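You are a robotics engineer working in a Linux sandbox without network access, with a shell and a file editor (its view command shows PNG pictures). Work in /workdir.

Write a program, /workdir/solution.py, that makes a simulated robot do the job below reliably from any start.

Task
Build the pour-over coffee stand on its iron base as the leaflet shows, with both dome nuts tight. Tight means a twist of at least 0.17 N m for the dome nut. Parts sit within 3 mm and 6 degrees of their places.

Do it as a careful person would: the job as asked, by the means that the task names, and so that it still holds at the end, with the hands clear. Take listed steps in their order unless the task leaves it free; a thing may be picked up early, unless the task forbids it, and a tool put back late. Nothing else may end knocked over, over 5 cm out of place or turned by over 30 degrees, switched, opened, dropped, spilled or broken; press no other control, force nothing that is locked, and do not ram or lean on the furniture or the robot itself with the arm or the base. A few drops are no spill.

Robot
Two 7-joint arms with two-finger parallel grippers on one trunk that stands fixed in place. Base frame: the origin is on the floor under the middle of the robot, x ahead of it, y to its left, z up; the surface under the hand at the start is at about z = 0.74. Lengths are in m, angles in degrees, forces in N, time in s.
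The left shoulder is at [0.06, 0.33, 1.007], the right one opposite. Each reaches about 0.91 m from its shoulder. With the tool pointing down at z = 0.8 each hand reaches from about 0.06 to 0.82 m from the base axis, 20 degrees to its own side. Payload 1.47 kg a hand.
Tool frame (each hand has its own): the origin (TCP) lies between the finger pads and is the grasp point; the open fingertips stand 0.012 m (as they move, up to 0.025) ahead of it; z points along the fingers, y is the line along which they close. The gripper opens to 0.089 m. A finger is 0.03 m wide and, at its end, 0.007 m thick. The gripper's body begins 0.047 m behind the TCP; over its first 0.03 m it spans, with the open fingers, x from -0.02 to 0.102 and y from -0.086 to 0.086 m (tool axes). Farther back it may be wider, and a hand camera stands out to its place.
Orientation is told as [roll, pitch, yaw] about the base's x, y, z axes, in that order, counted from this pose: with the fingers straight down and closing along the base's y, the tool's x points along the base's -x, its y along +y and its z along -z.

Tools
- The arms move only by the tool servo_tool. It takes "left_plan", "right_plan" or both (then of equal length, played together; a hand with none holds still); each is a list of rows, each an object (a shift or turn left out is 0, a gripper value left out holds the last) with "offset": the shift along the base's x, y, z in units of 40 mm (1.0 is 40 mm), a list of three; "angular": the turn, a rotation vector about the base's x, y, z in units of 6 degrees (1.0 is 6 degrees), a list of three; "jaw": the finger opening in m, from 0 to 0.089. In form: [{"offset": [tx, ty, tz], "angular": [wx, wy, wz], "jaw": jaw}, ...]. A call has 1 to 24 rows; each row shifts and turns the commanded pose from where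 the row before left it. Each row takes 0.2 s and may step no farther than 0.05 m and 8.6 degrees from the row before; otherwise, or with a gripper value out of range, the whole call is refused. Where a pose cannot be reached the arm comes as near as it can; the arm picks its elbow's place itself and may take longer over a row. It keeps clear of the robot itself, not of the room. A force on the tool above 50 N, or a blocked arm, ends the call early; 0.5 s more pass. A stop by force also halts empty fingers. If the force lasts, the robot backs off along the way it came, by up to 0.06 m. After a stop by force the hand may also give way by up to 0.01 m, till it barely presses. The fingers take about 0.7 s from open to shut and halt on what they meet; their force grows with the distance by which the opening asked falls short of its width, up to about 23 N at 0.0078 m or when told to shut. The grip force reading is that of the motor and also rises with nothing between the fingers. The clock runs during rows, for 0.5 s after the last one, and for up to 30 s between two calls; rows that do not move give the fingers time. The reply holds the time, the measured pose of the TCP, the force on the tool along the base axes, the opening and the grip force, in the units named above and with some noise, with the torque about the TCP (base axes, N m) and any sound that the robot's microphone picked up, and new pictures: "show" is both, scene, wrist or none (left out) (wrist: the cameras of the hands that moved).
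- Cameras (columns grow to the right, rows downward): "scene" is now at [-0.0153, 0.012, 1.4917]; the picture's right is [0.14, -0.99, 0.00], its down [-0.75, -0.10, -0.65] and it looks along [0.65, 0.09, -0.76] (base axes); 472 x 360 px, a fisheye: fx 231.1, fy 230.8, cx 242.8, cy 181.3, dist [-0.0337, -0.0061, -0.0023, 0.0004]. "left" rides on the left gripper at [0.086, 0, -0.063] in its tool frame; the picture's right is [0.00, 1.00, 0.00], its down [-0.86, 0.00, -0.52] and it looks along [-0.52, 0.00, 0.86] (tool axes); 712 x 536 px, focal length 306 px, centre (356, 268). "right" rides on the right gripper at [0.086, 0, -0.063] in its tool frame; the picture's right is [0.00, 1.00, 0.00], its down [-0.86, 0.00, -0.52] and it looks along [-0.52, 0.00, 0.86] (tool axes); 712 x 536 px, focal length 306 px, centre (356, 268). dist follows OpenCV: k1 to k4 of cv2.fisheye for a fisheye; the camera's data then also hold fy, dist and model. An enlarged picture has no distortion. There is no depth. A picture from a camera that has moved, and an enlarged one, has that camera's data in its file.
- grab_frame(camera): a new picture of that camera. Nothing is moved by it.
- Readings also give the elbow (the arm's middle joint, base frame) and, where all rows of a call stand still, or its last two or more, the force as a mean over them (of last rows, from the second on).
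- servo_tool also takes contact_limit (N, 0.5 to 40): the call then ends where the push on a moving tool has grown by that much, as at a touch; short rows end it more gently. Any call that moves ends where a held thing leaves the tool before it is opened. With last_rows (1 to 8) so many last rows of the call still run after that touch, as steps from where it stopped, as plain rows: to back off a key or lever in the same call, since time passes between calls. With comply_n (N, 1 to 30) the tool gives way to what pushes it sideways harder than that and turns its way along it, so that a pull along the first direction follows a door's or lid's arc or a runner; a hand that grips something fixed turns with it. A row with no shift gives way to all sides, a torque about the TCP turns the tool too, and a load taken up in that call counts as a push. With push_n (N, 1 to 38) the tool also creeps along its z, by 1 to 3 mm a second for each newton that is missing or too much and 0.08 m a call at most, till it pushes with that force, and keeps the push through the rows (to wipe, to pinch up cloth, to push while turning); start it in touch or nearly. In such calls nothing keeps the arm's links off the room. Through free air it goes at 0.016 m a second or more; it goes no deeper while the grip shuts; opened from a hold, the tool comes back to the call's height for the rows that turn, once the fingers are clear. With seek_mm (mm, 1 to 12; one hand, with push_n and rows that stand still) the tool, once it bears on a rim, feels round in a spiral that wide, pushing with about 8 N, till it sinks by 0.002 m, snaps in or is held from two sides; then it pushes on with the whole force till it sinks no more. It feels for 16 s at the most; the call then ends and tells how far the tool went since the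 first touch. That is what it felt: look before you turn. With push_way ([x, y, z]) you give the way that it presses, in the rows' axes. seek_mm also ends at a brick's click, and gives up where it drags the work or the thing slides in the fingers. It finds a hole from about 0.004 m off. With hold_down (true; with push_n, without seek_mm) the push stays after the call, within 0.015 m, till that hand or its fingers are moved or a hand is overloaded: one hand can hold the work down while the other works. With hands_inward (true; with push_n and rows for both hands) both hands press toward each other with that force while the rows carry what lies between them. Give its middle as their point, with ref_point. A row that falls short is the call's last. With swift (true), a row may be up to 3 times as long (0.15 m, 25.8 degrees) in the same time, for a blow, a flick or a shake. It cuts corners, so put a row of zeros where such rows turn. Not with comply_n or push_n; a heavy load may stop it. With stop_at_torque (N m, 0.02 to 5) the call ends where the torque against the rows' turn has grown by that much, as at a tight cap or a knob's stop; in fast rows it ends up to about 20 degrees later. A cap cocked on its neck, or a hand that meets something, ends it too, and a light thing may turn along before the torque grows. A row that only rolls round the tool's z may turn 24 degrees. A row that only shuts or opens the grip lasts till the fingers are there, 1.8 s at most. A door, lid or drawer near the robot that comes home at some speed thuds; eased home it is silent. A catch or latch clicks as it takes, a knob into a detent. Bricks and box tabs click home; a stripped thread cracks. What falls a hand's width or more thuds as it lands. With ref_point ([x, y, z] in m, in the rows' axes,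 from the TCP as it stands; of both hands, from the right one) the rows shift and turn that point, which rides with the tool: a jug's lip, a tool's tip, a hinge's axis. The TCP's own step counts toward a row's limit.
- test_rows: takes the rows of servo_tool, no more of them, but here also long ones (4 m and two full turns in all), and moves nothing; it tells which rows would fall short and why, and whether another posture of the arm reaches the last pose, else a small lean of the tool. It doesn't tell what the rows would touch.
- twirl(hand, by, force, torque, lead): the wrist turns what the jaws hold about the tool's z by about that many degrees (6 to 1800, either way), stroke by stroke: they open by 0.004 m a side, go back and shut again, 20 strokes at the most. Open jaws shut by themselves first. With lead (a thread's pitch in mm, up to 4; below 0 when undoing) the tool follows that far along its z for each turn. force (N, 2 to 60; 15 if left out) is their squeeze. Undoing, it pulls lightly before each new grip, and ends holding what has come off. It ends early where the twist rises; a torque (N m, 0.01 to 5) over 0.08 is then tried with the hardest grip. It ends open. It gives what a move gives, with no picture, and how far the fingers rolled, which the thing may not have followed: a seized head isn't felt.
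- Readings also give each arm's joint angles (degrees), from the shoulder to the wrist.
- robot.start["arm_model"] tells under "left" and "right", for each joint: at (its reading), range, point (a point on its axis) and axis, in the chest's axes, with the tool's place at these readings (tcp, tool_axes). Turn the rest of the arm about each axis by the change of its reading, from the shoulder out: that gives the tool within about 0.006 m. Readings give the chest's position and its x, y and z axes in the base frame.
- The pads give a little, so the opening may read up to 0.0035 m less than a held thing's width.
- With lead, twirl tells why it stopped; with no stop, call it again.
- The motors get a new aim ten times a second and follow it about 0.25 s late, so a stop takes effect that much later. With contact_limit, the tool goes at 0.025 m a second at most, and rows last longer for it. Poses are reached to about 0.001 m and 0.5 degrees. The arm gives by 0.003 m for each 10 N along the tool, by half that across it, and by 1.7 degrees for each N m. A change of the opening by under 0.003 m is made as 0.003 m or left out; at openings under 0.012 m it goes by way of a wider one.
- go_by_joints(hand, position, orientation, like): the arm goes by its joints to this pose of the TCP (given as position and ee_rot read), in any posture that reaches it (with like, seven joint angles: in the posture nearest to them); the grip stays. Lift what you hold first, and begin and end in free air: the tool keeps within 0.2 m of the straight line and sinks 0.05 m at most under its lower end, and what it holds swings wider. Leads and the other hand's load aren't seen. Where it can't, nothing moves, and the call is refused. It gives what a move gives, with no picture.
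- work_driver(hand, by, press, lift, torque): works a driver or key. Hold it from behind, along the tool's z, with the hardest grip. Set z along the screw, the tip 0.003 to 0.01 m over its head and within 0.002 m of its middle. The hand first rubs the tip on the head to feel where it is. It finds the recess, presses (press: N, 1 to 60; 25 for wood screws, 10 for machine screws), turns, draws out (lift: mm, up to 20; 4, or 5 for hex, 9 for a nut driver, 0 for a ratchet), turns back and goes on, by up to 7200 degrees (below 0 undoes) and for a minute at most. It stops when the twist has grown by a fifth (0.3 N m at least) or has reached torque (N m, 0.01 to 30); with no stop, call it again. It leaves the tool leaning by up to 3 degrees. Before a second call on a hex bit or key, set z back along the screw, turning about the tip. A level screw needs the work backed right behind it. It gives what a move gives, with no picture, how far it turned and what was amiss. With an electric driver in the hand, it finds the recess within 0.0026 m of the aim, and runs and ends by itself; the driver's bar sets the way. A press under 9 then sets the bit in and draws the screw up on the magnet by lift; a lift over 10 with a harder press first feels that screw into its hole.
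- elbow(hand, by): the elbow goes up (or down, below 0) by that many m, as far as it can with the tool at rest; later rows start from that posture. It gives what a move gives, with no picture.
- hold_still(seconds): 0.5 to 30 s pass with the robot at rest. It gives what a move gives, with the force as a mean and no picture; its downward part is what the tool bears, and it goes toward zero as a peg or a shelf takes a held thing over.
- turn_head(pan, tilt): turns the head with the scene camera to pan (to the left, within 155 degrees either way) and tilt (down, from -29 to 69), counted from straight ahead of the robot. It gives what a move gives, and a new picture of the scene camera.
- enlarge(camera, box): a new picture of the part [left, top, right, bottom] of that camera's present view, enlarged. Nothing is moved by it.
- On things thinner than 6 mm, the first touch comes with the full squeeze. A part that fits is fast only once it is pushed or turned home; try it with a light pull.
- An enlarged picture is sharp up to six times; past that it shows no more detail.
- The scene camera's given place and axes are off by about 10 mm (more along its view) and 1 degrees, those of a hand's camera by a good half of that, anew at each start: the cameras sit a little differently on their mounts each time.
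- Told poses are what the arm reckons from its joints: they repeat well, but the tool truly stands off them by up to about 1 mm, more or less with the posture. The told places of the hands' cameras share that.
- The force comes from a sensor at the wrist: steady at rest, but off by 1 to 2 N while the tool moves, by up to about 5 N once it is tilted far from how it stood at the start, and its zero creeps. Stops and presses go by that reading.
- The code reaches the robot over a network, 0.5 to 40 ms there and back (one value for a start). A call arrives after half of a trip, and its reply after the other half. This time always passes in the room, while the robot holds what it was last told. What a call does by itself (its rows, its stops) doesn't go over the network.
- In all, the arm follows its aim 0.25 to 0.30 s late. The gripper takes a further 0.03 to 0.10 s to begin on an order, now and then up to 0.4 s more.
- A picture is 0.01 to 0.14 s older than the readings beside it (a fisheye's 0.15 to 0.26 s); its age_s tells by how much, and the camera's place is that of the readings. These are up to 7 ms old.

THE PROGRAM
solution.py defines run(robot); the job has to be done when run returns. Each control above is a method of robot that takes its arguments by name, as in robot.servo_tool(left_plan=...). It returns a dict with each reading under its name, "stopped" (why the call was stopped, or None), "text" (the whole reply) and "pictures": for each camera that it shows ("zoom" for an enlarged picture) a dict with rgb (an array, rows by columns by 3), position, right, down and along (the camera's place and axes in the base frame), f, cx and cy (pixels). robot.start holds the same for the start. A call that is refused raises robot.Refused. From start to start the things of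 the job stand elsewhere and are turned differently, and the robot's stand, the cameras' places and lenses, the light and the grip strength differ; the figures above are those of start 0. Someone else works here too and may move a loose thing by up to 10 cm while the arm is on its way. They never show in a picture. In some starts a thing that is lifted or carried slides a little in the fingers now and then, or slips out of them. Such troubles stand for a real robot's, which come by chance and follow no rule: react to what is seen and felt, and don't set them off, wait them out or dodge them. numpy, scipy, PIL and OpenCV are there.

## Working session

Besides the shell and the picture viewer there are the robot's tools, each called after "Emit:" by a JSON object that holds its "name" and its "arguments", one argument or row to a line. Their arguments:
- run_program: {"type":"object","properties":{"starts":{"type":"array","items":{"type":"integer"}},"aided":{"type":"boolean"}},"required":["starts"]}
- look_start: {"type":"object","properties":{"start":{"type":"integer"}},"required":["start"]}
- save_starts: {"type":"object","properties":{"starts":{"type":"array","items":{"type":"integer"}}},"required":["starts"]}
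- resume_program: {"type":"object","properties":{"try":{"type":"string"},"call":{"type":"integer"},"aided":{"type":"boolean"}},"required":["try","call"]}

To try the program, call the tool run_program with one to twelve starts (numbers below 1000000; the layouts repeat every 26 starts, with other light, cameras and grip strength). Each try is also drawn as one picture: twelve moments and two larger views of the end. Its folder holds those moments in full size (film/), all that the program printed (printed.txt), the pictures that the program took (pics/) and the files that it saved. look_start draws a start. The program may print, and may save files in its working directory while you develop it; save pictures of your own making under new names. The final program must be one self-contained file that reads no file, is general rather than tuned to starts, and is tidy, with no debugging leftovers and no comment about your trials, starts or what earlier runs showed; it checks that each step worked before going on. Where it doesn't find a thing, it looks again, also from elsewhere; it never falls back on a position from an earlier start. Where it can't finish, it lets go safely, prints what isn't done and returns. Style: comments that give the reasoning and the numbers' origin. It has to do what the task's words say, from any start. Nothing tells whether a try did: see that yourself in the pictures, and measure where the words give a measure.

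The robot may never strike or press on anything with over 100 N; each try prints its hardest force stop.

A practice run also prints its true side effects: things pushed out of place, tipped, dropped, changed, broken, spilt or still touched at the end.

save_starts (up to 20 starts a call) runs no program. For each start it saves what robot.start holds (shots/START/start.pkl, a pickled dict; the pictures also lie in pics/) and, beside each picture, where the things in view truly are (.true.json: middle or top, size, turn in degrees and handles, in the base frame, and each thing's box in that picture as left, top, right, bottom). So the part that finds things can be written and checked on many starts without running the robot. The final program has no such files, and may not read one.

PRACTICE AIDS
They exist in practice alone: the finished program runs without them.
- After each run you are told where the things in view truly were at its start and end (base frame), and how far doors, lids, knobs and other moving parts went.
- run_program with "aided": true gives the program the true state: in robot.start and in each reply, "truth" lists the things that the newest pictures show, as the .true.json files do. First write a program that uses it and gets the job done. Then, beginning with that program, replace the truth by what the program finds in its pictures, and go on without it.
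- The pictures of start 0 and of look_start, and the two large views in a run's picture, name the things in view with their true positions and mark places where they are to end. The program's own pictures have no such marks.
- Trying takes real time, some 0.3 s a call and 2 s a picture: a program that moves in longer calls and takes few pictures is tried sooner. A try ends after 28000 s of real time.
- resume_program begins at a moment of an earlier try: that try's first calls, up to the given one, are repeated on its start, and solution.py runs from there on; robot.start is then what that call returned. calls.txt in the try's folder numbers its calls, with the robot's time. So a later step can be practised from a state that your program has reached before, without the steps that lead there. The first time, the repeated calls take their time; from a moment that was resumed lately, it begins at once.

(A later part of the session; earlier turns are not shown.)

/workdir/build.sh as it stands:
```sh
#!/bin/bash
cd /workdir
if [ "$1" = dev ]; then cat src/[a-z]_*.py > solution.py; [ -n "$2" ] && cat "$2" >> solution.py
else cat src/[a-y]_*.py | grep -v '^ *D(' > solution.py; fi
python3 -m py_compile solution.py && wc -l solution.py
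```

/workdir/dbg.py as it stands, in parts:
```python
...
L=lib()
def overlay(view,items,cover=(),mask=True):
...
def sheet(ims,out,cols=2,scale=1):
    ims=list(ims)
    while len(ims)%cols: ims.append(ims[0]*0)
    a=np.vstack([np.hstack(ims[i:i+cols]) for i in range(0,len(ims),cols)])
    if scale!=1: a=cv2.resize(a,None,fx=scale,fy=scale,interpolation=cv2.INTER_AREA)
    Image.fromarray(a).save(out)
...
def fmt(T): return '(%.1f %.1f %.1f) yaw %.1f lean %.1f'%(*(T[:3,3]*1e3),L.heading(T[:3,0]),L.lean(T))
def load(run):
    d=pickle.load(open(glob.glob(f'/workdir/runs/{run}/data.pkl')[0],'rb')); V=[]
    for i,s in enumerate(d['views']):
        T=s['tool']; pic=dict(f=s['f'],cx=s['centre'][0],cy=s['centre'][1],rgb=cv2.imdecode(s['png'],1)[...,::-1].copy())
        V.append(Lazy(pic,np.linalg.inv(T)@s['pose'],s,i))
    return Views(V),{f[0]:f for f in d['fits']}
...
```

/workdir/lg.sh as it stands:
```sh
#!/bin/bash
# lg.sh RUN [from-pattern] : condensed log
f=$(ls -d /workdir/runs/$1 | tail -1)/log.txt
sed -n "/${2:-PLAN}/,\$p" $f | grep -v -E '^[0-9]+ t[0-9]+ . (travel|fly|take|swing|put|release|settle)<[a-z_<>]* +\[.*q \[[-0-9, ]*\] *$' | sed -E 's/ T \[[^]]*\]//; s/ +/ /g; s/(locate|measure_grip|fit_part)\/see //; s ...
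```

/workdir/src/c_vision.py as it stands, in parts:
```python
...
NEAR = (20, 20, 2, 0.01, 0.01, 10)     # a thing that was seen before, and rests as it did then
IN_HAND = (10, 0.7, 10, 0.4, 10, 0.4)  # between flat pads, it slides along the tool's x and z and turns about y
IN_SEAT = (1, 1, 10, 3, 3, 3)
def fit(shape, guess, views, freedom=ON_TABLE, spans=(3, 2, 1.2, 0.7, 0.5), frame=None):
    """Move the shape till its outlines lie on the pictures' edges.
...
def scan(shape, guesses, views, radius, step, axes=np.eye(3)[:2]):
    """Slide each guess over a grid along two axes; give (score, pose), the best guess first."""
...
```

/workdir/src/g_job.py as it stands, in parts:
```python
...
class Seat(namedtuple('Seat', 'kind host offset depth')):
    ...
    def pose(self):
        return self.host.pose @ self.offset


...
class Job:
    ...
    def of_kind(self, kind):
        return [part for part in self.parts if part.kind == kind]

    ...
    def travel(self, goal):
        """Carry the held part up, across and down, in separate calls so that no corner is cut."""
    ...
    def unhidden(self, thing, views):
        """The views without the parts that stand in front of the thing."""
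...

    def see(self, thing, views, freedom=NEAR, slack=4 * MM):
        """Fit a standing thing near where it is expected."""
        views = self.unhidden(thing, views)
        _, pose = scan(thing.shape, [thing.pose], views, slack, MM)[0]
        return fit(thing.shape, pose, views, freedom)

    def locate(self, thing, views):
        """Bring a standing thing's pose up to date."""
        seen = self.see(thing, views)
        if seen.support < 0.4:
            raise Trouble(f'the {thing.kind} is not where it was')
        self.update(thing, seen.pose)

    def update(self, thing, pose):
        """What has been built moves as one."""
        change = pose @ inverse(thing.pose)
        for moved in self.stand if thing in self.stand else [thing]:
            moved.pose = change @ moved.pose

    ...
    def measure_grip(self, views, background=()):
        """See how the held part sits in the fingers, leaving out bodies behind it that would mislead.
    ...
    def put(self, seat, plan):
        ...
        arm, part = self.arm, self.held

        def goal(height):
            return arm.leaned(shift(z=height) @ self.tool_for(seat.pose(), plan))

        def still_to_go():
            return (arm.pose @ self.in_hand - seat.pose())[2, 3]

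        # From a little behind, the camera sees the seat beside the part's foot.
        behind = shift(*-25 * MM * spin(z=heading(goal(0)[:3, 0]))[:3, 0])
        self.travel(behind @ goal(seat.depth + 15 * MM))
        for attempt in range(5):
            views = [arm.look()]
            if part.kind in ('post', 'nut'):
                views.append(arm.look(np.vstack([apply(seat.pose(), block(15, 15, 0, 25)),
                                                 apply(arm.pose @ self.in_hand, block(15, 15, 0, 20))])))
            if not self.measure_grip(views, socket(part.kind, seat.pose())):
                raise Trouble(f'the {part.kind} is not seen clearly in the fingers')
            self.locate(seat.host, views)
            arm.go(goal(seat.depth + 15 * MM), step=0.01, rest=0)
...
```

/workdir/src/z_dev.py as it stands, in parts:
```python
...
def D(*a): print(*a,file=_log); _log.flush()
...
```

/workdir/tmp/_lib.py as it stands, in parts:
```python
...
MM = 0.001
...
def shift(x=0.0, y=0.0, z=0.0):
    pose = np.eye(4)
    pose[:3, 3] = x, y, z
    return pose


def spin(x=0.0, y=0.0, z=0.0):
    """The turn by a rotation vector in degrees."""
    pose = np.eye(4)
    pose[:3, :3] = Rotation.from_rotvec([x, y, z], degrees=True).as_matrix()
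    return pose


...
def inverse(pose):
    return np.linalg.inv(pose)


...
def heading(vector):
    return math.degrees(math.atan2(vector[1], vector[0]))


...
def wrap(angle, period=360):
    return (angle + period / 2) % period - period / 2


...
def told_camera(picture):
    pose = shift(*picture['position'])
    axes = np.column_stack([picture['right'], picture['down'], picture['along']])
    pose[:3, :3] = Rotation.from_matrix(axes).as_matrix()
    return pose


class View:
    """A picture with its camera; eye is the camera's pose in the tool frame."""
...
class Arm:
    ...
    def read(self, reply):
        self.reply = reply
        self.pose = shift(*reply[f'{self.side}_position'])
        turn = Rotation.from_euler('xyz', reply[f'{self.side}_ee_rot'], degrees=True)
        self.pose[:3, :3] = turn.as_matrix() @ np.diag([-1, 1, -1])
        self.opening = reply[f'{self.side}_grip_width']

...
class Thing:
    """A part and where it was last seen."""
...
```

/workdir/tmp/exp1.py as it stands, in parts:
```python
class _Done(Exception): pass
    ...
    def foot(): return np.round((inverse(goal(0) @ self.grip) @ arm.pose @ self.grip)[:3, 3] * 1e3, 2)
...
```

```bash
cd /workdir; rm -rf runs/039*/pics; ./lg.sh 039_start1040 'STEP 4' | sed -n '1,60p'
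```

```text
STEP 4 bridge call 141 real 240
PLAN bridge left 11.7 grip 0 180 180 (554.1 95.4 753.6) yaw 91.5 lean 0.0 
 fit#42 expect/see dripper v[37] sup 0.00 n 0 moved [0. 0. 0.] (609.7 -135.4 739.3) yaw 0.4 lean 0.0
 fit#43 expect/see filter v[37] sup 0.00 n 0 moved [0. 0. 0.] (735.1 -159.8 739.5) yaw 0.8 lean 0.0
 fit#44 expect/see bridge v[37] sup 0.99 n 175 moved [-0.1 0.3 -0.5] (554.0 95.7 753.1) yaw -88.1 lean 0.0
 fit#45 expect/see nut v[37] sup 1.00 n 15 moved [ 0.3 -0.7 -0. ] (694.5 174.9 740.2) yaw -0.0 lean 0.0
 fit#46 expect/see nut v[37] sup 1.00 n 21 moved [0.1 0.3 0. ] (717.7 225.6 740.1) yaw 0.2 lean 0.0
 fit#47 bridge v[38, 39] sup 0.99 n 423 moved [ 0.5 0.2 -0.3] (553.5 95.6 753.3) yaw -88.4 lean 0.0
149 t208 L feel<take  [553.9, 95.4, 793.0] F [0.0, 0.2, 0.3] jaw 83.9/0 q [24, 27, 1, 110, 0, 42, -62] 
150 t209 L feel<take  [553.5, 95.4, 768.0] F [0.2, 0.4, 0.2] jaw 83.9/0 q [24, 30, 1, 110, 0, 38, -62] 
 fit#48 take/see bridge v[40] sup 0.99 n 170 moved [0.2 0.2 0.2] (553.7 95.8 753.4) yaw -88.6 lean 0.0
152 t211 L set_jaw<take [553.4, 95.4, 767.9] F [0.1, 0.3, 0.0] jaw 69.9/28 q [24, 30, 1, 110, 0, 38, -62] 
 fit#49 put/measure_grip bridge v[41] sup 1.00 n 143 moved [-0.2 0.2 0.1] (670.0 69.0 899.7) yaw -89.6 lean 0.2
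 GRIP [-0.2 0.1 -0.1] [-0.1 -0.1 0.1]
 fit#50 base v[41] sup 1.00 n 157 moved [ 0.2 0. -0.1] (669.7 42.6 738.7) yaw 90.4 lean 0.0
159 t224 L feel<put  [670.1, 42.2, 880.1] F [0.5, 0.9, 1.2] jaw 69.9/28 q [23, 46, 2, 62, -2, 70, -63] 
160 t225 L feel<put  [670.2, 42.2, 880.1] F [0.3, 0.5, -0.4] jaw 69.9/28 q [23, 46, 2, 62, -2, 70, -63] STOP touch4 
 left True True 0.85 [ 0.52 -0.1 ]
161 t226 L set_jaw<release [670.2, 42.1, 880.1] F [0.3, 0.2, 0.3] jaw 83.3/0 q [23, 46, 2, 62, -2, 70, -63] 
166 t233 L set_jaw<inspect [581.1, 27.3, 1019.9] F [0.3, 0.3, 0.2] jaw 88.8/0 q [23, 26, 9, 73, -4, 80, -137] 
 fit#51 base v[42] sup 0.99 n 143 moved [-0. -0.1 0.2] (670.6 43.5 738.9) yaw 90.5 lean 0.0
 fit#52 fit_part/inspect bridge v[42, 43] sup 0.99 n 444 moved [ 0. -1.1 0.6] (670.6 42.4 865.5) yaw -89.7 lean 0.5
 SITS bridge 0.99 444 (1.1 0.0 0.6) yaw -0.1 lean 0.5
STEP 5 nut call 168 real 280
PLAN nut left 12.3 grip 0 30 330 (717.6 225.3 740.1) yaw 0.2 lean 0.0 relay (430.0 52.0 739.6) yaw 0.0 lean 0.0
 fit#53 expect/see dripper v[44] sup 0.60 n 15 moved [-0.6 0.6 -0. ] (617.2 -132.8 739.3) yaw 0.3 lean 0.0
 fit#54 expect/see filter v[44] sup 0.90 n 133 moved [ 0.1 -0.8 -0.1] (739.2 -155.5 739.4) yaw 0.9 lean 0.0
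 fit#55 expect/see nut v[44] sup 0.97 n 29 moved [-1.3 -0.7 0.1] (694.0 173.8 740.3) yaw -0.2 lean 0.0
 fit#56 expect/see nut v[44] sup 1.00 n 31 moved [-0.2 -0.4 0. ] (717.5 225.0 740.1) yaw 30.2 lean 0.0
 fit#57 take/tumbled nut v[45, 46] sup 0.77 n 227 moved [-0.6 0. 0.4] (717.0 225.4 740.5) yaw -1.7 lean 0.0
 fit#58 take/tumbled nut v[45, 46] sup 0.42 n 239 moved [ 0.5 -0.1 0.1] (721.8 219.1 750.6) yaw -82.5 lean 90.0
 fit#59 take/tumbled nut v[45, 46] sup 0.45 n 240 moved [1.3 0. 1. ] (724.2 219.2 751.6) yaw 111.4 lean 90.0
 fit#60 take/tumbled nut v[45, 46] sup 0.47 n 235 moved [ 0.8 -0.2 1. ] (727.6 224.4 751.6) yaw -25.4 lean 90.0
 fit#61 take/tumbled nut v[45, 46] sup 0.45 n 238 moved [ 0.6 -1.2 -1.2] (720.3 218.6 749.4) yaw -86.0 lean 90.0
 fit#62 take/tumbled nut v[45, 46] sup 0.50 n 238 moved [1.2 1.1 0.8] (724.4 219.9 755.0) yaw -64.5 lean 110.0
 fit#63 take/tumbled nut v[45, 46] sup 0.51 n 238 moved [-0.2 -0.7 0.6] (724.4 220.1 754.8) yaw -62.7 lean 110.0
 fit#64 take/tumbled nut v[45, 46] sup 0.48 n 237 moved [0.1 0.2 0.3] (716.8 234.1 754.5) yaw 120.0 lean 110.0
 fit#65 take/tumbled nut v[45, 46] sup 0.50 n 240 moved [ 0.2 0.3 -0.6] (716.9 220.1 753.6) yaw -118.3 lean 110.0
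 fit#66 take/tumbled nut v[45, 46] sup 0.46 n 239 moved [-0.4 -0.3 0.4] (722.3 221.3 757.7) yaw -77.3 lean 130.0
 fit#67 take/tumbled nut v[45, 46] sup 0.49 n 239 moved [ 0.5 -0.3 0.5] (721.1 221.0 757.8) yaw -89.5 lean 130.0
 fit#68 take/tumbled nut v[45, 46] sup 0.49 n 238 moved [-0.2 -0.1 0.7] (716.8 231.9 758.0) yaw 135.8 lean 130.0
 fit#69 take/tumbled nut v[45, 46] sup 0.51 n 237 moved [ 0.5 0.4 -0. ] (720.1 220.9 757.3) yaw -100.1 lean 130.0
 fit#70 take/tumbled nut v[45, 46] sup 0.46 n 233 moved [-1.6 0. -1.3] (717.3 224.6 758.3) yaw -137.2 lean 150.0
 fit#71 take/tumbled nut v[45, 46] sup 0.49 n 239 moved [-0.1 -0.8 -0.2] (718.9 224.0 759.5) yaw -120.4 lean 150.0
 fit#72 take/tumbled nut v[45, 46] sup 0.41 n 234 moved [-0.2 -0.6 -0.9] (721.1 222.7 758.8) yaw -98.0 lean 150.0
 fit#73 take/tumbled nut v[45, 46] sup 0.46 n 238 moved [-0.4 0.5 -0.4] (717.0 226.8 759.3) yaw -176.8 lean 150.0
 TUMBLED 0.77 (717.0 225.4 740.5) yaw -1.7 lean 0.0
 fit#74 take/see nut v[45, 46] sup 0.80 n 227 moved [-0.6 0.1 0.4] (717.1 225.4 740.5) yaw 28.6 lean 0.0
 fit#75 nut v[45, 46] sup 0.80 n 227 moved [-0.6 0.1 0.4] (717.1 225.4 740.5) yaw 28.6 lean 0.0
176 t258 L feel<take  [716.8, 225.3, 792.7] F [0.0, 0.1, 0.5] jaw 39.6/0 q [9, 50, 0, 71, 0, 58, 37] 
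177 t260 L feel<take  [717.2, 225.1, 767.8] F [-0.1, 0.2, 0.3] jaw 39.6/0 q [9, 52, 0, 72, 0, 55, 37] 
 fit#76 take/see nut v[47] sup 0.84 n 44 moved [-1.2 -0.4 -0.1] (716.8 225.0 740.4) yaw 28.5 lean 0.0
179 t262 L set_jaw<take [717.1, 225.1, 767.5] F [-0.4, 0.4, 0.2] jaw 23.7/28 q [9, 52, 0, 72, 0, 55, 37] 
 fit#77 set_aside/measure_grip nut v[48] sup 1.00 n 24 moved [-0.3 0.1 -0.1] (428.6 52.1 764.5) yaw -29.9 lean 0.2
 GRIP [-0.3 0.1 0.1] [-0. 0.2 0. ]
185 t273 L set_aside<fetch [428.9, 51.6, 781.9] F [0.0, 0.4, -0.5] jaw 23.7/28 q [22, 17, 14, 130, -7, 33, 12] 
186 t276 L feel<set_aside  [429.3, 51.8, 767.4] F [0.1, 0.2, 0.0] jaw 23.7/28 q [22, 19, 13, 130, -9, 31, 13] STOP touch12 
187 t277 L set_jaw<release [429.3, 51.8, 767.4] F [-0.1, 0.3, 0.0] jaw 37.3/0 q [22, 19, 13, 130, -9, 31, 13] 
PLAN nut right 9.6 grip 0 45 120 (429.3 52.0 739.6) yaw 0.0 lean 0.0 
 fit#78 expect/see dripper v[49] sup 1.00 n 272 moved [-0.2 0.4 0.4] (614.5 -132.0 738.9) yaw 0.6 lean 0.0
```

```bash
cd /workdir; cat tmp/pics1040/185_left.json; cat dbg.py | head -60
```

```text
{"position": [0.6708, -0.0177, 0.978], "right": [-1.0, -0.0088, -0.0039], "down": [-0.0096, 0.8561, 0.5166], "along": [-0.0013, 0.5166, -0.8562], "f": 306.2, "cx": 356.0, "cy": 268.0, "age_s": 0.043}import numpy as np,cv2,pickle,json,glob,sys
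from PIL import Image
def lib(*parts):
    import types
    m=types.ModuleType('lib'); src=''.join(open(f).read() for f in sorted(glob.glob('/workdir/src/[a-y]_*.py')))
    sys.modules['lib']=m; open('/workdir/tmp/_lib.py','w').write(src); exec(compile(src,'/workdir/tmp/_lib.py','exec'),m.__dict__); return m
L=lib()
def overlay(view,items,cover=(),mask=True):
    im=view.rgb.copy()
    if mask:
        m=view.hiding(cover).free; e=cv2.morphologyEx(m,cv2.MORPH_GRADIENT,np.ones((2,2),np.uint8))>0; im[e]=(0,120,255)
    for shape,T in items:
        shape=L.SHAPES[shape] if isinstance(shape,str) else shape
        ln=L.outline(shape,T,view,view.hiding(cover).free,5)
        if not len(ln.points): continue
        sc=view.scale(ln.points); off,seen=L.nearest_edges(view,ln,np.maximum(0.0005*sc,2.))
        ok=seen&(abs(off)<1.5*np.hypot(0.7,0.0002*sc))
        for u,o in zip(view.project(ln.points),ok): cv2.circle(im,tuple(((u-0.5)*8).astype(int)),7,(0,255,0) if o else (255,0,255),-1,cv2.LINE_AA,3)
    return im
def sheet(ims,out,cols=2,scale=1):
    ims=list(ims)
    while len(ims)%cols: ims.append(ims[0]*0)
    a=np.vstack([np.hstack(ims[i:i+cols]) for i in range(0,len(ims),cols)])
    if scale!=1: a=cv2.resize(a,None,fx=scale,fy=scale,interpolation=cv2.INTER_AREA)
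    Image.fromarray(a).save(out)
def oldviews(run,start,hand):
    out=[]
    for p in pickle.load(open(f'runs/{run}_start{start}/shots.pkl','rb')):
        if p['hand']==hand:
            T=np.eye(4);T[:3,3],T[:3,:3]=p['pose']; out.append(L.View(p,None,T,p['jaw']))
    return out
NAMES={'iron stand base':'base','walnut post':'post','glass beaker':'beaker','brass bridge':'bridge','teal dripper':'dripper','mesh filter':'filter','dome nut':'nut'}
def truth(s):
    d={}
    for c in ('scene','left','right'):
        for t in json.load(open(f'/workdir/shots/{s%26}/pics/000_{c}.true.json'))['things']:
            if t['name'] in NAMES: d[(t['name'],tuple(t['centre']))]=(NAMES[t['name']],L.shift(*t['centre'][:2],t['foot_top_z'][0])@L.spin(z=t['yaw']))
    return list(d.values())
def fmt(T): return '(%.1f %.1f %.1f) yaw %.1f lean %.1f'%(*(T[:3,3]*1e3),L.heading(T[:3,0]),L.lean(T))
def load(run):
    d=pickle.load(open(glob.glob(f'/workdir/runs/{run}/data.pkl')[0],'rb')); V=[]
    for i,s in enumerate(d['views']):
        T=s['tool']; pic=dict(f=s['f'],cx=s['centre'][0],cy=s['centre'][1],rgb=cv2.imdecode(s['png'],1)[...,::-1].copy())
        V.append(Lazy(pic,np.linalg.inv(T)@s['pose'],s,i))
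    return Views(V),{f[0]:f for f in d['fits']}
class Lazy:
    def __init__(s,pic,M,d,i): s.a=(pic,M,d,i); s.v=None
    def get(s):
        if s.v is None:
            pic,M,d,i=s.a; s.v=L.View(pic,d['tool'],M,d['opening']); s.v.side=d['side']; s.v.id=i
        return s.v
class Views:
    def __init__(s,V): s.V=V
    def __len__(s): return len(s.V)
    def __getitem__(s,i): return [v.get() for v in s.V[i]] if isinstance(i,slice) else s.V[i].get()
def fitview(V,f,j):
    import copy
    v=copy.copy(V[f[4][j]]); fr=f[6].get('free')
    if fr is not None: v.free=np.unpackbits(fr[j])[:v.free.size].reshape(v.free.shape)
    return v
```

```bash
cd /workdir; cat > tmp/t26.py <<'E'
import sys; sys.path.insert(0,'/workdir')
from dbg import *
L.D=print; L._fmt=fmt
d=pickle.load(open('runs/039_start1040/data.pkl','rb')); st=[s for s in d['states'] if len(s['stand'])==4][0]
V,F=load('039_start1040')
eye,told=np.array(st['arms'][0]['eye']),np.array(st['arms'][0]['told_eye'])
v41=V[41]
ref=json.load(open('tmp/pics1040/185_left.json'))
def view(n,op):
    j=json.load(open(f'tmp/pics1040/{n}_left.json')); j['rgb']=np.array(Image.open(f'tmp/pics1040/{n}_left.png').convert('RGB'))
    return L.View(j,L.told_camera(j)@L.inverse(told),eye,op)
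job=L.Job.__new__(L.Job); th=[L.Thing(k,np.array(p)) for k,p in st['things']]
job.parts,job.fixtures=th[:st['np']],th[st['np']:]; job.stand=[th[i] for i in st['stand']]
br=job.of_kind('bridge')[0]; job.held=None
job.holding=lambda:True
vs=[view(173,0.084)]; br.pose=br.pose@L.spin(z=180); job.locate(br,vs); print(fmt(br.pose))
v=view(178,0.084); job.held=br; job.in_hand=L.inverse(v.tool)@br.pose
ims=[]
print('base',fmt(job.stand[0].pose))
for n in (185,190,196,201,207):
    v=view(n,0.0699); print(n,'tool',fmt(v.tool)); job.measure_grip([v]); print(' inhand',np.round(job.in_hand[:3,3]*1e3,1), fmt(br.pose))
    s=job.see(job.stand[0],[v]); print(' base',fmt(s.pose),s.support,s.count); job.update(job.stand[0],s.pose)
    ims.append(overlay(v,[('bridge',br.pose)]+[(p.kind,p.pose) for p in job.stand],mask=False))
sheet([ims[0],ims[1]],'tmp/m.png')
E
python3 tmp/t26.py
```

```text
(554.1 95.8 753.5) yaw -88.5 lean 0.0
base (670.4 43.6 738.8) yaw 90.5 lean 0.0
185 tool (670.6 68.5 914.5) yaw -89.5 lean 179.7
  GRIP [-0.1  0.3  0.3] [-0.1 -0.2  0.2]
 inhand [-0.1 -0.1 14.4] (670.8 68.5 900.2) yaw -89.7 lean 0.1
 base (670.1 41.6 738.7) yaw 90.4 lean 0.0 1.0 157
190 tool (670.2 66.1 914.1) yaw -89.4 lean 179.7
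  GRIP [ 0.1  0.1 -0. ] [-0.  -0.1 -0.1]
 inhand [-0.   0.1 14.4] (670.2 66.1 899.7) yaw -89.6 lean 0.2
 base (670.1 38.6 738.8) yaw 90.4 lean 0.0 1.0 156
196 tool (670.2 63.3 913.9) yaw -89.5 lean 179.7
  GRIP [-0.1  0.   0. ] [-0.  0. -0.]
 inhand [-0.1  0.1 14.4] (670.2 63.4 899.4) yaw -89.6 lean 0.2
 base (670.1 35.6 738.8) yaw 90.5 lean 0.0 0.9935897435897436 156
201 tool (670.3 59.0 913.5) yaw -89.4 lean 179.7
  GRIP [ 0.  -0.1 -0. ] [-0.   0.   0.1]
 inhand [-0.1 -0.  14.4] (670.3 59.0 899.1) yaw -89.6 lean 0.2
 base (669.9 38.6 738.5) yaw 90.5 lean 0.0 0.9605263157894737 152
207 tool (669.0 57.9 913.8) yaw -89.4 lean 179.7
  GRIP [ 0. -0.  0.] [-0. -0. -0.]
 inhand [-0.1 -0.  14.4] (669.1 57.9 899.4) yaw -89.6 lean 0.2
 base (669.9 35.6 738.7) yaw 90.4 lean 0.0 0.974025974025974 154
```

View /workdir/tmp/m.png

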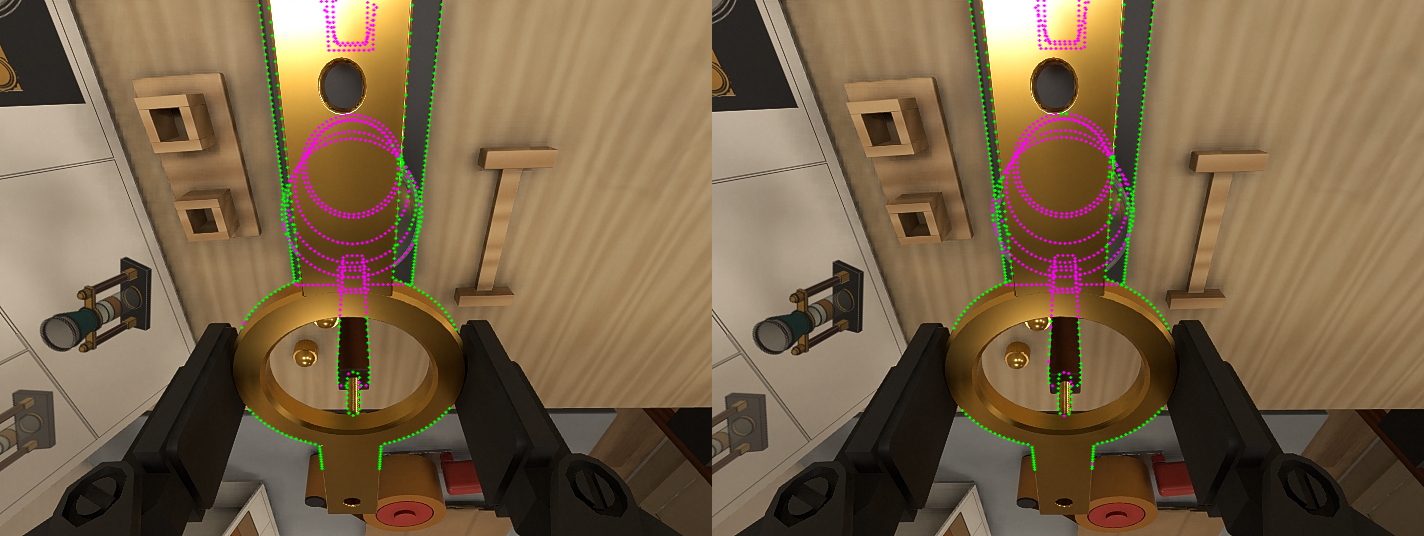

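```bash
cd /workdir; cp -r src src_bak_1100; grep -n 'self.see(\|NEAR' src/*.py; python3 - <<'E'
import re
p='src/g_job.py'; s=open(p).read()
old=s[s.index("    def see(self, thing"):s.index("    def locate(")]
new='''    def see(self, thing, views):
        """Fit a standing thing within a few millimetres of where it is expected.

        A view that shows only parallel edges fits as well anywhere along them. So the fit stays
        by the expected pose, unless one farther off explains clearly more.
        """
        views = self.unhidden(thing, views)
        _, other = scan(thing.shape, [thing.pose], views, 4 * MM, MM)[0]
        kept, slid = fit(thing.shape, thing.pose, views, KNOWN), fit(thing.shape, other, views, NEAR)
        D('  SEE', thing.kind, 'kept %.2f' % kept.support, np.round((kept.pose - thing.pose)[:3, 3] * 1e3, 1), 'slid %.2f' % slid.support, np.round((slid.pose - thing.pose)[:3, 3] * 1e3, 1), slid.count)
        return slid if slid.support > kept.support + 0.04 else kept

'''
s=s.replace(old,new)
old=s[s.index("        # From a little behind, the camera"):s.index("        for attempt in range(5):")]
new='''        # From a little behind, the camera sees the seat beside the part's foot. The long bridge
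        # would hide the base's ends from there, so it is held off sideways, toward the robot.
        way = wrap(heading(seat.pose()[:3, 1]), 180) if part.kind == 'bridge' else heading(goal(0)[:3, 0])
        behind = shift(*-25 * MM * spin(z=way)[:3, 0])
        self.travel(behind @ goal(seat.depth + 15 * MM))
'''
s=s.replace(old,new)
open(p,'w').write(s)
p='src/c_vision.py'; s=open(p).read()
s=s.replace('''IN_HAND = (10''','''KNOWN = (2, 2, 2, 0.01, 0.01, 3)       # and has not been moved: only the arms' own errors tell
IN_HAND = (10''')
open(p,'w').write(s)
E
cat tmp/exp13.py; cat tmp/drop.py | head -30; python3 tmp/t26.py | grep -v GRIP
```

```text
src/c_vision.py:66:    return cv2.remap(image, np.float32(uv - 0.5), None, cv2.INTER_LINEAR, borderMode=border)
src/c_vision.py:143:NEAR = (20, 20, 2, 0.01, 0.01, 10)     # a thing that was seen before, and rests as it did then
src/e_find.py:161:        fits += [fit(nut.shape, guess, views, NEAR, frame=shift(*(guess @ half)[:3, 3]))
src/g_job.py:95:                seen = self.see(part, watching(views, part.corners()))
src/g_job.py:161:    def see(self, thing, views, freedom=NEAR, slack=4 * MM):
src/g_job.py:169:        seen = self.see(thing, views)
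src/g_job.py:183:            seen = self.see(part, [view])
src/g_job.py:259:            if seen.support > max(0.6, self.see(part, views).support + 0.15):
src/g_job.py:271:        seen = self.see(part, [arm.look()])

DROPS=[]; DROP_P=1
def dev(robot):
    job=Job(robot); job.look_round(); f=job.of_kind('filter')[0]; home=f.pose.copy(); seats=[]
    fp=Job.fit_part
    def fit_part(self,seat):
        seats.append(seat); part=fp(self,seat)
        if seat.kind=='filter':
            self.arm.look(); print([(t['name'][-6:],t['centre']) for t in _spy[0].truth if t['name'].endswith(('filter','dripper','stand base'))])
        return part
    Job.fit_part=fit_part
    job.build(); seat=seats[-1]
    for k in range(4):
        job.stand.remove(f); spot=shift(*home[:2,3],job.arm.table)
        try:
            plan=best_plan(holds(job.arms,'filter',f.pose,job.obstacles(f)),holds(job.arms,'filter',spot,job.others(f),seat=True),Counter())
            D('LAY filter',plan.arm.side,round(plan.merit*1e3,1),[g is plan.grip for g in GRIPS['filter']].index(True)); table=job.arm.table
            job.take(f,plan,False); job.set_aside(shift(z=job.arm.table-table)@spot,plan)
        except Trouble as t: print('lay',t); job.free_hand(); job.look_again(seat)
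        job.failed.clear(); job.fit_part(seat)

# ---- drop harness
Job.screw = lambda self,seat: self.arm.twirl(by=150, lead=1.0, torque=0.25)
_ins=Job.inspect
def _in2(self,part,seat):
    try: _ins(self,part,seat)
    except Trouble:
        if part.kind!='nut': raise
Job.inspect=_in2
_cnt=[None]; _servo=Arm.servo; _todo=[]; _rng=[None]
def _sv(self,rows,**o):
    if _cnt[0] is not None:
        if _cnt[0]<len(rows):
            k=min(_cnt[0],19); _cnt[0]=None; rows=[dict(r) for r in rows[:k+3]]; rows[min(k,len(rows)-1)]['jaw']=min(0.089,self.opening+0.008)
            _servo(self,rows+[{'offset':[0,0,0]}]*2); self.aim=self.pose; D('DROP at',_fmt(self.pose)); raise Trouble('dropped on purpose')
        _cnt[0]-=len(rows)
    return _servo(self,rows,**o)
Arm.servo=_sv
_travel=Job.travel
def _tv(self,goal):
    if _rng[0] is None:
        _rng[0]=np.random.default_rng(int(abs(self.stand[0].pose[1,3])*1e7)); _todo[:]=[k for k in DROPS if _rng[0].random()<DROP_P]; D('TODO',_todo)
    if self.held.kind in _todo and self.held not in _dropped:
        _todo.remove(self.held.kind); _dropped.append(self.held); _cnt[0]=int(_rng[0].integers(4,20))
    try: _travel(self,goal)
    finally:
        if _cnt[0] is not None: _todo.append(self.held.kind); _dropped.remove(self.held)
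        _cnt[0]=None
_dropped=[]; Job.travel=_tv
_la=Job.look_again
  SEE bridge kept 1.00 [ 0.   0.4 -0.1] slid 1.00 [ 0.   0.4 -0.1] 207
(554.1 95.8 753.5) yaw -88.5 lean 0.0
base (670.4 43.6 738.8) yaw 90.5 lean 0.0
185 tool (670.6 68.5 914.5) yaw -89.5 lean 179.7
 inhand [-0.1 -0.1 14.4] (670.7 68.6 900.1) yaw -89.6 lean 0.1
  SEE base kept 1.00 [-0.4 -0.  -0.1] slid 1.00 [-0.3 -2.  -0.1] 157
 base (670.1 43.6 738.7) yaw 90.4 lean 0.0 1.0 156
190 tool (670.2 66.1 914.1) yaw -89.4 lean 179.7
 inhand [-0.   0.1 14.4] (670.2 66.1 899.7) yaw -89.6 lean 0.1
  SEE base kept 1.00 [-0.1 -0.  -0. ] slid 1.00 [-0. -3. -0.] 154
 base (670.0 43.6 738.6) yaw 90.5 lean 0.0 1.0 154
196 tool (670.2 63.3 913.9) yaw -89.5 lean 179.7
 inhand [-0.1  0.  14.4] (670.3 63.3 899.5) yaw -89.6 lean 0.2
  SEE base kept 1.00 [-0.  -0.   0.2] slid 1.00 [ 0.  -4.   0.2] 155
 base (670.0 43.6 738.8) yaw 90.4 lean 0.0 1.0 154
201 tool (670.3 59.0 913.5) yaw -89.4 lean 179.7
 inhand [-0.1 -0.  14.4] (670.4 59.0 899.1) yaw -89.7 lean 0.2
  SEE base kept 0.99 [-0.1 -0.1 -0.3] slid 0.98 [-0.1 -0.1 -0.2] 158
 base (669.9 43.6 738.6) yaw 90.5 lean 0.0 0.9873417721518988 158
207 tool (669.0 57.9 913.8) yaw -89.4 lean 179.7
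 inhand [-0.1 -0.  14.4] (669.1 57.9 899.4) yaw -89.7 lean 0.2
  SEE base kept 0.99 [-0.1  0.1  0.1] slid 0.98 [-0.1  0.1  0. ] 159
 base (669.8 43.7 738.6) yaw 90.5 lean 0.0 0.9874213836477987 159
```

```bash
cd /workdir; cat tmp/drop.py tmp/exp13.py > tmp/x.py; ./build.sh dev tmp/x.py
```

```text
1770 solution.py
```

Emit:
{"name": "run_program", "arguments": {
  "starts": [1040,5,24,20],
  "aided": true
}}

```text
start 1040: the program ran to its end; ended at 827 s after 542 calls; force stops 0; side effects: none; picture: runs/040_start1040/film.png
truly, at the start (base frame, m): iron stand base middle [0.67, 0.043, 0.759], turned -90.0 degrees; walnut post middle [0.772, 0.073, 0.814], turned -86.0 degrees; walnut post middle [0.776, 0.013, 0.814], turned -86.0 degrees; glass beaker middle [0.444, 0.188, 0.786], turned -141.0 degrees; brass bridge middle [0.554, 0.095, 0.758], turned -89.0 degrees; teal dripper middle [0.614, -0.131, 0.773], turned 18.0 degrees; mesh filter middle [0.739, -0.156, 0.772], turned -85.0 degrees; dome nut middle [0.717, 0.225, 0.75], turned 173.0 degrees; dome nut middle [0.694, 0.175, 0.75], turned -122.0 degrees; crank grip middle [0.565, -0.288, 0.758], turned -90.0 degrees; bridge rest middle [0.554, 0.095, 0.747], turned -89.0 degrees; crank nut middle [0.645, -0.278, 0.749], turned -90.0 degrees; mill crank middle [0.565, -0.391, 0.751], turned -90.0 degrees; crank spacer middle [0.645, -0.335, 0.744], turned -90.0 degrees; grind setting ring middle [0.645, -0.4, 0.75], turned -90.0 degrees; spoked bearing ring middle [0.725, -0.298, 0.75], turned -90.0 degrees
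truly, at the end (base frame, m): iron stand base middle [0.67, 0.043, 0.759], turned -90.0 degrees; walnut post middle [0.669, 0.119, 0.82], turned -90.0 degrees; walnut post middle [0.67, -0.033, 0.82], turned -90.0 degrees; glass beaker middle [0.67, 0.043, 0.8], turned 173.0 degrees; brass bridge middle [0.67, 0.043, 0.87], turned -90.0 degrees; teal dripper middle [0.67, 0.044, 0.895], turned 49.0 degrees; mesh filter middle [0.669, 0.044, 0.91], turned -63.0 degrees; dome nut middle [0.67, -0.033, 0.89], turned -46.0 degrees; dome nut middle [0.669, 0.119, 0.89], turned 0.0 degrees; bridge rest middle [0.554, 0.095, 0.747], turned -89.0 degrees; brown carton back bottom flap middle [0.436, 0.67, 0.751], turned to 0.0 degrees (shut 90.0, open 0.0); post holder middle [0.774, 0.042, 0.756], turned -86.0 degrees; brown carton back wall middle [0.525, 0.67, 0.751], turned to 178.0 degrees (shut 90.0, open 0.0); brown carton front bottom flap middle [0.436, 0.81, 0.742], turned to 0.0 degrees (shut 90.0, open 0.0); leaflet middle [0.924, 0.035, 0.873], turned -90.0 degrees; brown carton left bottom flap middle [0.44, 0.84, 0.748], turned to 0.0 degrees (shut 90.0, open 0.0)
truly, parts that move: brown carton back bottom flap turns from 90 (shut) to 0 (open) degrees: 0 at the start, 0 to 0 on the way, 0 at the end; brown carton back wall turns from 90 (shut) to 0 (open) degrees: 178 at the start, 178 to 178 on the way, 178 at the end; brown carton front bottom flap turns from 90 (shut) to 0 (open) degrees: 0 at the start, 0 to 0 on the way, 0 at the end; brown carton left bottom flap turns from 90 (shut) to 0 (open) degrees: 0 at the start, 0 to 0 on the way, 0 at the end; brown carton back top flap turns from 90 (shut) to 0 (open) degrees: 0 at the start, 0 to 0 on the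 way, 0 at the end; brown carton left wall turns from 90 (shut) to 0 (open) degrees: 2 at the start, 2 to 2 on the way, 2 at the end; brown carton right bottom flap turns from 90 (shut) to 0 (open) degrees: -0 at the start, -0 to -0 on the way, -0 at the end; brown carton right wall turns from 90 (shut) to 0 (open) degrees: 2 at the start, 2 to 2 on the way, 2 at the end
[('d base', [0.67, 0.043, 0.759]), ('ripper', [0.67, 0.044, 0.895]), ('filter', [0.668, 0.045, 0.91])]
[('d base', [0.67, 0.043, 0.759]), ('ripper', [0.67, 0.044, 0.895]), ('filter', [0.669, 0.045, 0.91])]
[('d base', [0.67, 0.043, 0.759]), ('ripper', [0.67, 0.044, 0.895]), ('filter', [0.669, 0.044, 0.91])]
[('d base', [0.67, 0.043, 0.759]), ('ripper', [0.67, 0.044, 0.895]), ('filter', [0.669, 0.045, 0.91])]
[('d base', [0.67, 0.043, 0.759]), ('ripper', [0.67, 0.044, 0.895]), ('filter', [0.669, 0.044, 0.91])]

start 5: the program ran to its end; ended at 1297 s after 813 calls; force stops 0; side effects: none; picture: runs/040_start5/film.png
truly, at the start (base frame, m): iron stand base middle [0.664, -0.065, 0.759], turned -87.0 degrees; walnut post middle [0.766, 0.08, 0.814], turned -92.0 degrees; walnut post middle [0.764, 0.02, 0.814], turned -92.0 degrees; glass beaker middle [0.597, 0.092, 0.786], turned -122.0 degrees; brass bridge middle [0.546, -0.056, 0.758], turned -85.0 degrees; teal dripper middle [0.452, -0.23, 0.773], turned -58.0 degrees; mesh filter middle [0.619, -0.272, 0.772], turned 93.0 degrees; dome nut middle [0.411, 0.019, 0.75], turned 74.0 degrees; dome nut middle [0.503, 0.128, 0.75], turned -67.0 degrees; bridge rest middle [0.546, -0.056, 0.747], turned -85.0 degrees; crank grip middle [0.565, -0.388, 0.758], turned -90.0 degrees; crank nut middle [0.645, -0.378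, 0.749], turned -90.0 degrees; crank spacer middle [0.645, -0.435, 0.744], turned -90.0 degrees; mill crank middle [0.565, -0.491, 0.751], turned -90.0 degrees; spoked bearing ring middle [0.725, -0.398, 0.75], turned -90.0 degrees
truly, at the end (base frame, m): iron stand base middle [0.664, -0.065, 0.759], turned -87.0 degrees; walnut post middle [0.668, -0.141, 0.82], turned -87.0 degrees; walnut post middle [0.66, 0.011, 0.82], turned -87.0 degrees; glass beaker middle [0.665, -0.065, 0.8], turned -74.0 degrees; brass bridge middle [0.665, -0.065, 0.87], turned -87.0 degrees; teal dripper middle [0.665, -0.065, 0.895], turned -14.0 degrees; mesh filter middle [0.664, -0.065, 0.91], turned 152.0 degrees; dome nut middle [0.668, -0.141, 0.89], turned -94.0 degrees; dome nut middle [0.66, 0.011, 0.89], turned 119.0 degrees; bridge rest middle [0.546, -0.056, 0.747], turned -85.0 degrees; brown carton back bottom flap middle [0.436, 0.57, 0.751], turned to 0.0 degrees (shut 90.0, open 0.0); brown carton front bottom flap middle [0.436, 0.71, 0.742], turned to 0.0 degrees (shut 90.0, open 0.0); post holder middle [0.765, 0.05, 0.756], turned -92.0 degrees; brown carton left bottom flap middle [0.44, 0.74, 0.748], turned to 0.0 degrees (shut 90.0, open 0.0); brown carton back wall middle [0.525, 0.57, 0.751], turned to 178.0 degrees (shut 90.0, open 0.0); brown carton left wall middle [0.525, 0.74, 0.748], turned to 2.0 degrees (shut 90.0, open 0.0)
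truly, parts that move: brown carton right top flap turns from 90 (shut) to 0 (open) degrees: -0 at the start, -0 to -0 on the way, -0 at the end; brown carton back top flap turns from 90 (shut) to 0 (open) degrees: 0 at the start, 0 to 0 on the way, 0 at the end; brown carton right wall turns from 90 (shut) to 0 (open) degrees: 2 at the start, 2 to 2 on the way, 2 at the end; brown carton back bottom flap turns from 90 (shut) to 0 (open) degrees: 0 at the start, 0 to 0 on the way, 0 at the end; brown carton right bottom flap turns from 90 (shut) to 0 (open) degrees: -0 at the start, -0 to -0 on the way, -0 at the end; brown carton front bottom flap turns from 90 (shut) to 0 (open) degrees: 0 at the start, 0 to 0 on the way, 0 at the end; brown carton left bottom flap turns from 90 (shut) to 0 (open) degrees: 0 at the start, 0 to 0 on the way, 0 at the end; brown carton back wall turns from 90 (shut) to 0 (open) degrees: 178 at the start, 178 to 178 on the way, 178 at the end
[('d base', [0.664, -0.065, 0.759]), ('ripper', [0.664, -0.064, 0.895]), ('filter', [0.664, -0.064, 0.91])]
lay a part slipped out of the right hand
[('d base', [0.664, -0.065, 0.759]), ('ripper', [0.664, -0.064, 0.895]), ('filter', [0.664, -0.066, 0.91])]
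Fitting the filter: a part slipped out of the right hand.
Fitting the filter: a part slipped out of the right hand.
Fitting the filter: a part slipped out of the right hand.
Fitting the filter: the filter does not sit right.
[('d base', [0.664, -0.065, 0.759]), ('ripper', [0.665, -0.064, 0.895]), ('filter', [0.665, -0.065, 0.91])]
Fitting the filter: a part slipped out of the right hand.
Fitting the filter: the filter does not sit right.
[('d base', [0.664, -0.065, 0.759]), ('ripper', [0.665, -0.065, 0.895]), ('filter', [0.664, -0.066, 0.91])]
[('d base', [0.664, -0.065, 0.759]), ('ripper', [0.665, -0.065, 0.895]), ('filter', [0.664, -0.065, 0.91])]

start 24: the program ran to its end; ended at 925 s after 609 calls; force stops 0; side effects: none; picture: runs/040_start24/film.png
truly, at the start (base frame, m): iron stand base middle [0.679, 0.028, 0.759], turned -90.0 degrees; walnut post middle [0.782, 0.096, 0.814], turned -96.0 degrees; walnut post middle [0.776, 0.036, 0.814], turned -96.0 degrees; glass beaker middle [0.438, 0.097, 0.786], turned -3.0 degrees; brass bridge middle [0.556, -0.007, 0.758], turned -93.0 degrees; teal dripper middle [0.537, -0.171, 0.773], turned 70.0 degrees; mesh filter middle [0.693, -0.187, 0.772], turned -172.0 degrees; dome nut middle [0.641, 0.277, 0.75], turned -79.0 degrees; dome nut middle [0.589, 0.123, 0.75], turned 125.0 degrees; crank grip middle [0.565, -0.288, 0.758], turned -90.0 degrees; crank nut middle [0.645, -0.278, 0.749], turned -90.0 degrees; mill crank middle [0.565, -0.391, 0.751], turned -90.0 degrees; crank spacer middle [0.645, -0.335, 0.744], turned -90.0 degrees; grind setting ring middle [0.645, -0.4, 0.75], turned -90.0 degrees; bridge rest middle [0.556, -0.007, 0.747], turned -93.0 degrees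; spoked bearing ring middle [0.725, -0.298, 0.75], turned -90.0 degrees
truly, at the end (base frame, m): iron stand base middle [0.679, 0.028, 0.759], turned -90.0 degrees; walnut post middle [0.679, -0.048, 0.82], turned -91.0 degrees; walnut post middle [0.68, 0.104, 0.82], turned -91.0 degrees; glass beaker middle [0.68, 0.028, 0.8], turned -31.0 degrees; brass bridge middle [0.68, 0.029, 0.87], turned -90.0 degrees; teal dripper middle [0.68, 0.029, 0.895], turned 116.0 degrees; mesh filter middle [0.68, 0.028, 0.91], turned 7.0 degrees; dome nut middle [0.68, 0.104, 0.89], turned 159.0 degrees; dome nut middle [0.679, -0.048, 0.89], turned -46.0 degrees; bridge rest middle [0.556, -0.007, 0.747], turned -93.0 degrees; brown carton back bottom flap middle [0.436, 0.67, 0.751], turned to 0.0 degrees (shut 90.0, open 0.0); post holder middle [0.779, 0.065, 0.756], turned -96.0 degrees; brown carton back wall middle [0.525, 0.67, 0.751], turned to 178.0 degrees (shut 90.0, open 0.0); brown carton front bottom flap middle [0.436, 0.81, 0.742], turned to 0.0 degrees (shut 90.0, open 0.0); leaflet middle [0.924, 0.035, 0.873], turned -90.0 degrees; brown carton left bottom flap middle [0.44, 0.84, 0.748], turned to 0.0 degrees (shut 90.0, open 0.0)
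truly, parts that move: brown carton back bottom flap turns from 90 (shut) to 0 (open) degrees: 0 at the start, 0 to 0 on the way, 0 at the end; brown carton back wall turns from 90 (shut) to 0 (open) degrees: 178 at the start, 178 to 178 on the way, 178 at the end; brown carton front bottom flap turns from 90 (shut) to 0 (open) degrees: 0 at the start, 0 to 0 on the way, 0 at the end; brown carton left bottom flap turns from 90 (shut) to 0 (open) degrees: 0 at the start, 0 to 0 on the way, 0 at the end; brown carton back top flap turns from 90 (shut) to 0 (open) degrees: 0 at the start, 0 to 0 on the way, 0 at the end; brown carton right top flap turns from 90 (shut) to 0 (open) degrees: -0 at the start, -0 to -0 on the way, -0 at the end; brown carton right wall turns from 90 (shut) to 0 (open) degrees: 2 at the start, 2 to 2 on the way, 2 at the end; brown carton right bottom flap turns from 90 (shut) to 0 (open) degrees: -0 at the start, -0 to -0 on the way, -0 at the end
Fitting the nut: the nut is not where it was.
[('d base', [0.679, 0.028, 0.759]), ('ripper', [0.68, 0.029, 0.895]), ('filter', [0.68, 0.028, 0.91])]
Fitting the filter: a part slipped out of the right hand.
[('d base', [0.679, 0.028, 0.759]), ('ripper', [0.68, 0.029, 0.895]), ('filter', [0.68, 0.029, 0.91])]
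[('d base', [0.679, 0.028, 0.759]), ('ripper', [0.68, 0.029, 0.895]), ('filter', [0.679, 0.028, 0.91])]
[('d base', [0.679, 0.028, 0.759]), ('ripper', [0.68, 0.029, 0.895]), ('filter', [0.68, 0.029, 0.91])]
[('d base', [0.679, 0.028, 0.759]), ('ripper', [0.68, 0.029, 0.895]), ('filter', [0.68, 0.028, 0.91])]

start 20: the program ran to its end; ended at 719 s after 495 calls; force stops 0; side effects: none; picture: runs/040_start20/film.png
truly, at the start (base frame, m): iron stand base middle [0.651, 0.012, 0.759], turned -95.0 degrees; walnut post middle [0.772, 0.088, 0.814], turned -91.0 degrees; walnut post middle [0.771, 0.028, 0.814], turned -91.0 degrees; glass beaker middle [0.491, 0.204, 0.786], turned 88.0 degrees; brass bridge middle [0.53, -0.004, 0.758], turned -95.0 degrees; teal dripper middle [0.394, -0.072, 0.773], turned -80.0 degrees; mesh filter middle [0.706, -0.174, 0.772], turned -3.0 degrees; dome nut middle [0.629, 0.241, 0.75], turned 20.0 degrees; dome nut middle [0.43, 0.128, 0.75], turned 102.0 degrees; bridge rest middle [0.53, -0.004, 0.747], turned -95.0 degrees; red tape gun middle [0.569, 0.454, 0.769], turned 10.0 degrees; crank grip middle [0.565, -0.288, 0.758], turned -90.0 degrees; post holder middle [0.771, 0.058, 0.756], turned -91.0 degrees; crank nut middle [0.645, -0.278, 0.749], turned -90.0 degrees; mill crank middle [0.565, -0.391, 0.751], turned -90.0 degrees; crank spacer middle [0.645, -0.335, 0.744], turned -90.0 degrees
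truly, at the end (base frame, m): iron stand base middle [0.651, 0.012, 0.759], turned -95.0 degrees; walnut post middle [0.658, 0.087, 0.82], turned -96.0 degrees; walnut post middle [0.645, -0.064, 0.82], turned -95.0 degrees; glass beaker middle [0.651, 0.012, 0.8], turned 99.0 degrees; brass bridge middle [0.652, 0.012, 0.87], turned -95.0 degrees; teal dripper middle [0.652, 0.012, 0.895], turned -27.0 degrees; mesh filter middle [0.652, 0.011, 0.91], turned 10.0 degrees; dome nut middle [0.658, 0.087, 0.89], turned -134.0 degrees; dome nut middle [0.645, -0.064, 0.89], turned -65.0 degrees; bridge rest middle [0.53, -0.004, 0.747], turned -95.0 degrees; brown carton back bottom flap middle [0.436, 0.67, 0.751], turned to 0.0 degrees (shut 90.0, open 0.0); post holder middle [0.771, 0.058, 0.756], turned -91.0 degrees; brown carton back wall middle [0.525, 0.67, 0.751], turned to 178.0 degrees (shut 90.0, open 0.0); brown carton front bottom flap middle [0.436, 0.81, 0.742], turned to 0.0 degrees (shut 90.0, open 0.0); brown carton left bottom flap middle [0.44, 0.84, 0.748], turned to 0.0 degrees (shut 90.0, open 0.0); leaflet middle [0.924, 0.035, 0.873], turned -90.0 degrees
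truly, parts that move: brown carton back bottom flap turns from 90 (shut) to 0 (open) degrees: 0 at the start, 0 to 0 on the way, 0 at the end; brown carton right bottom flap turns from 90 (shut) to 0 (open) degrees: -0 at the start, -0 to -0 on the way, -0 at the end; brown carton back wall turns from 90 (shut) to 0 (open) degrees: 178 at the start, 178 to 178 on the way, 178 at the end; brown carton front bottom flap turns from 90 (shut) to 0 (open) degrees: 0 at the start, 0 to 0 on the way, 0 at the end; brown carton left bottom flap turns from 90 (shut) to 0 (open) degrees: 0 at the start, 0 to 0 on the way, 0 at the end; brown carton back top flap turns from 90 (shut) to 0 (open) degrees: 0 at the start, 0 to 0 on the way, 0 at the end; brown carton right top flap turns from 90 (shut) to 0 (open) degrees: -0 at the start, -0 to -0 on the way, -0 at the end; brown carton right wall turns from 90 (shut) to 0 (open) degrees: 2 at the start, 2 to 2 on the way, 2 at the end
[('d base', [0.651, 0.012, 0.759]), ('ripper', [0.652, 0.012, 0.895]), ('filter', [0.651, 0.012, 0.91])]
[('d base', [0.651, 0.012, 0.759]), ('ripper', [0.652, 0.012, 0.895]), ('filter', [0.652, 0.01, 0.91])]
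[('d base', [0.651, 0.012, 0.759]), ('ripper', [0.652, 0.011, 0.895]), ('filter', [0.652, 0.012, 0.91])]
[('d base', [0.651, 0.012, 0.759]), ('ripper', [0.652, 0.012, 0.895]), ('filter', [0.652, 0.01, 0.91])]
[('d base', [0.651, 0.012, 0.759]), ('ripper', [0.652, 0.012, 0.895]), ('filter', [0.652, 0.011, 0.91])]
```

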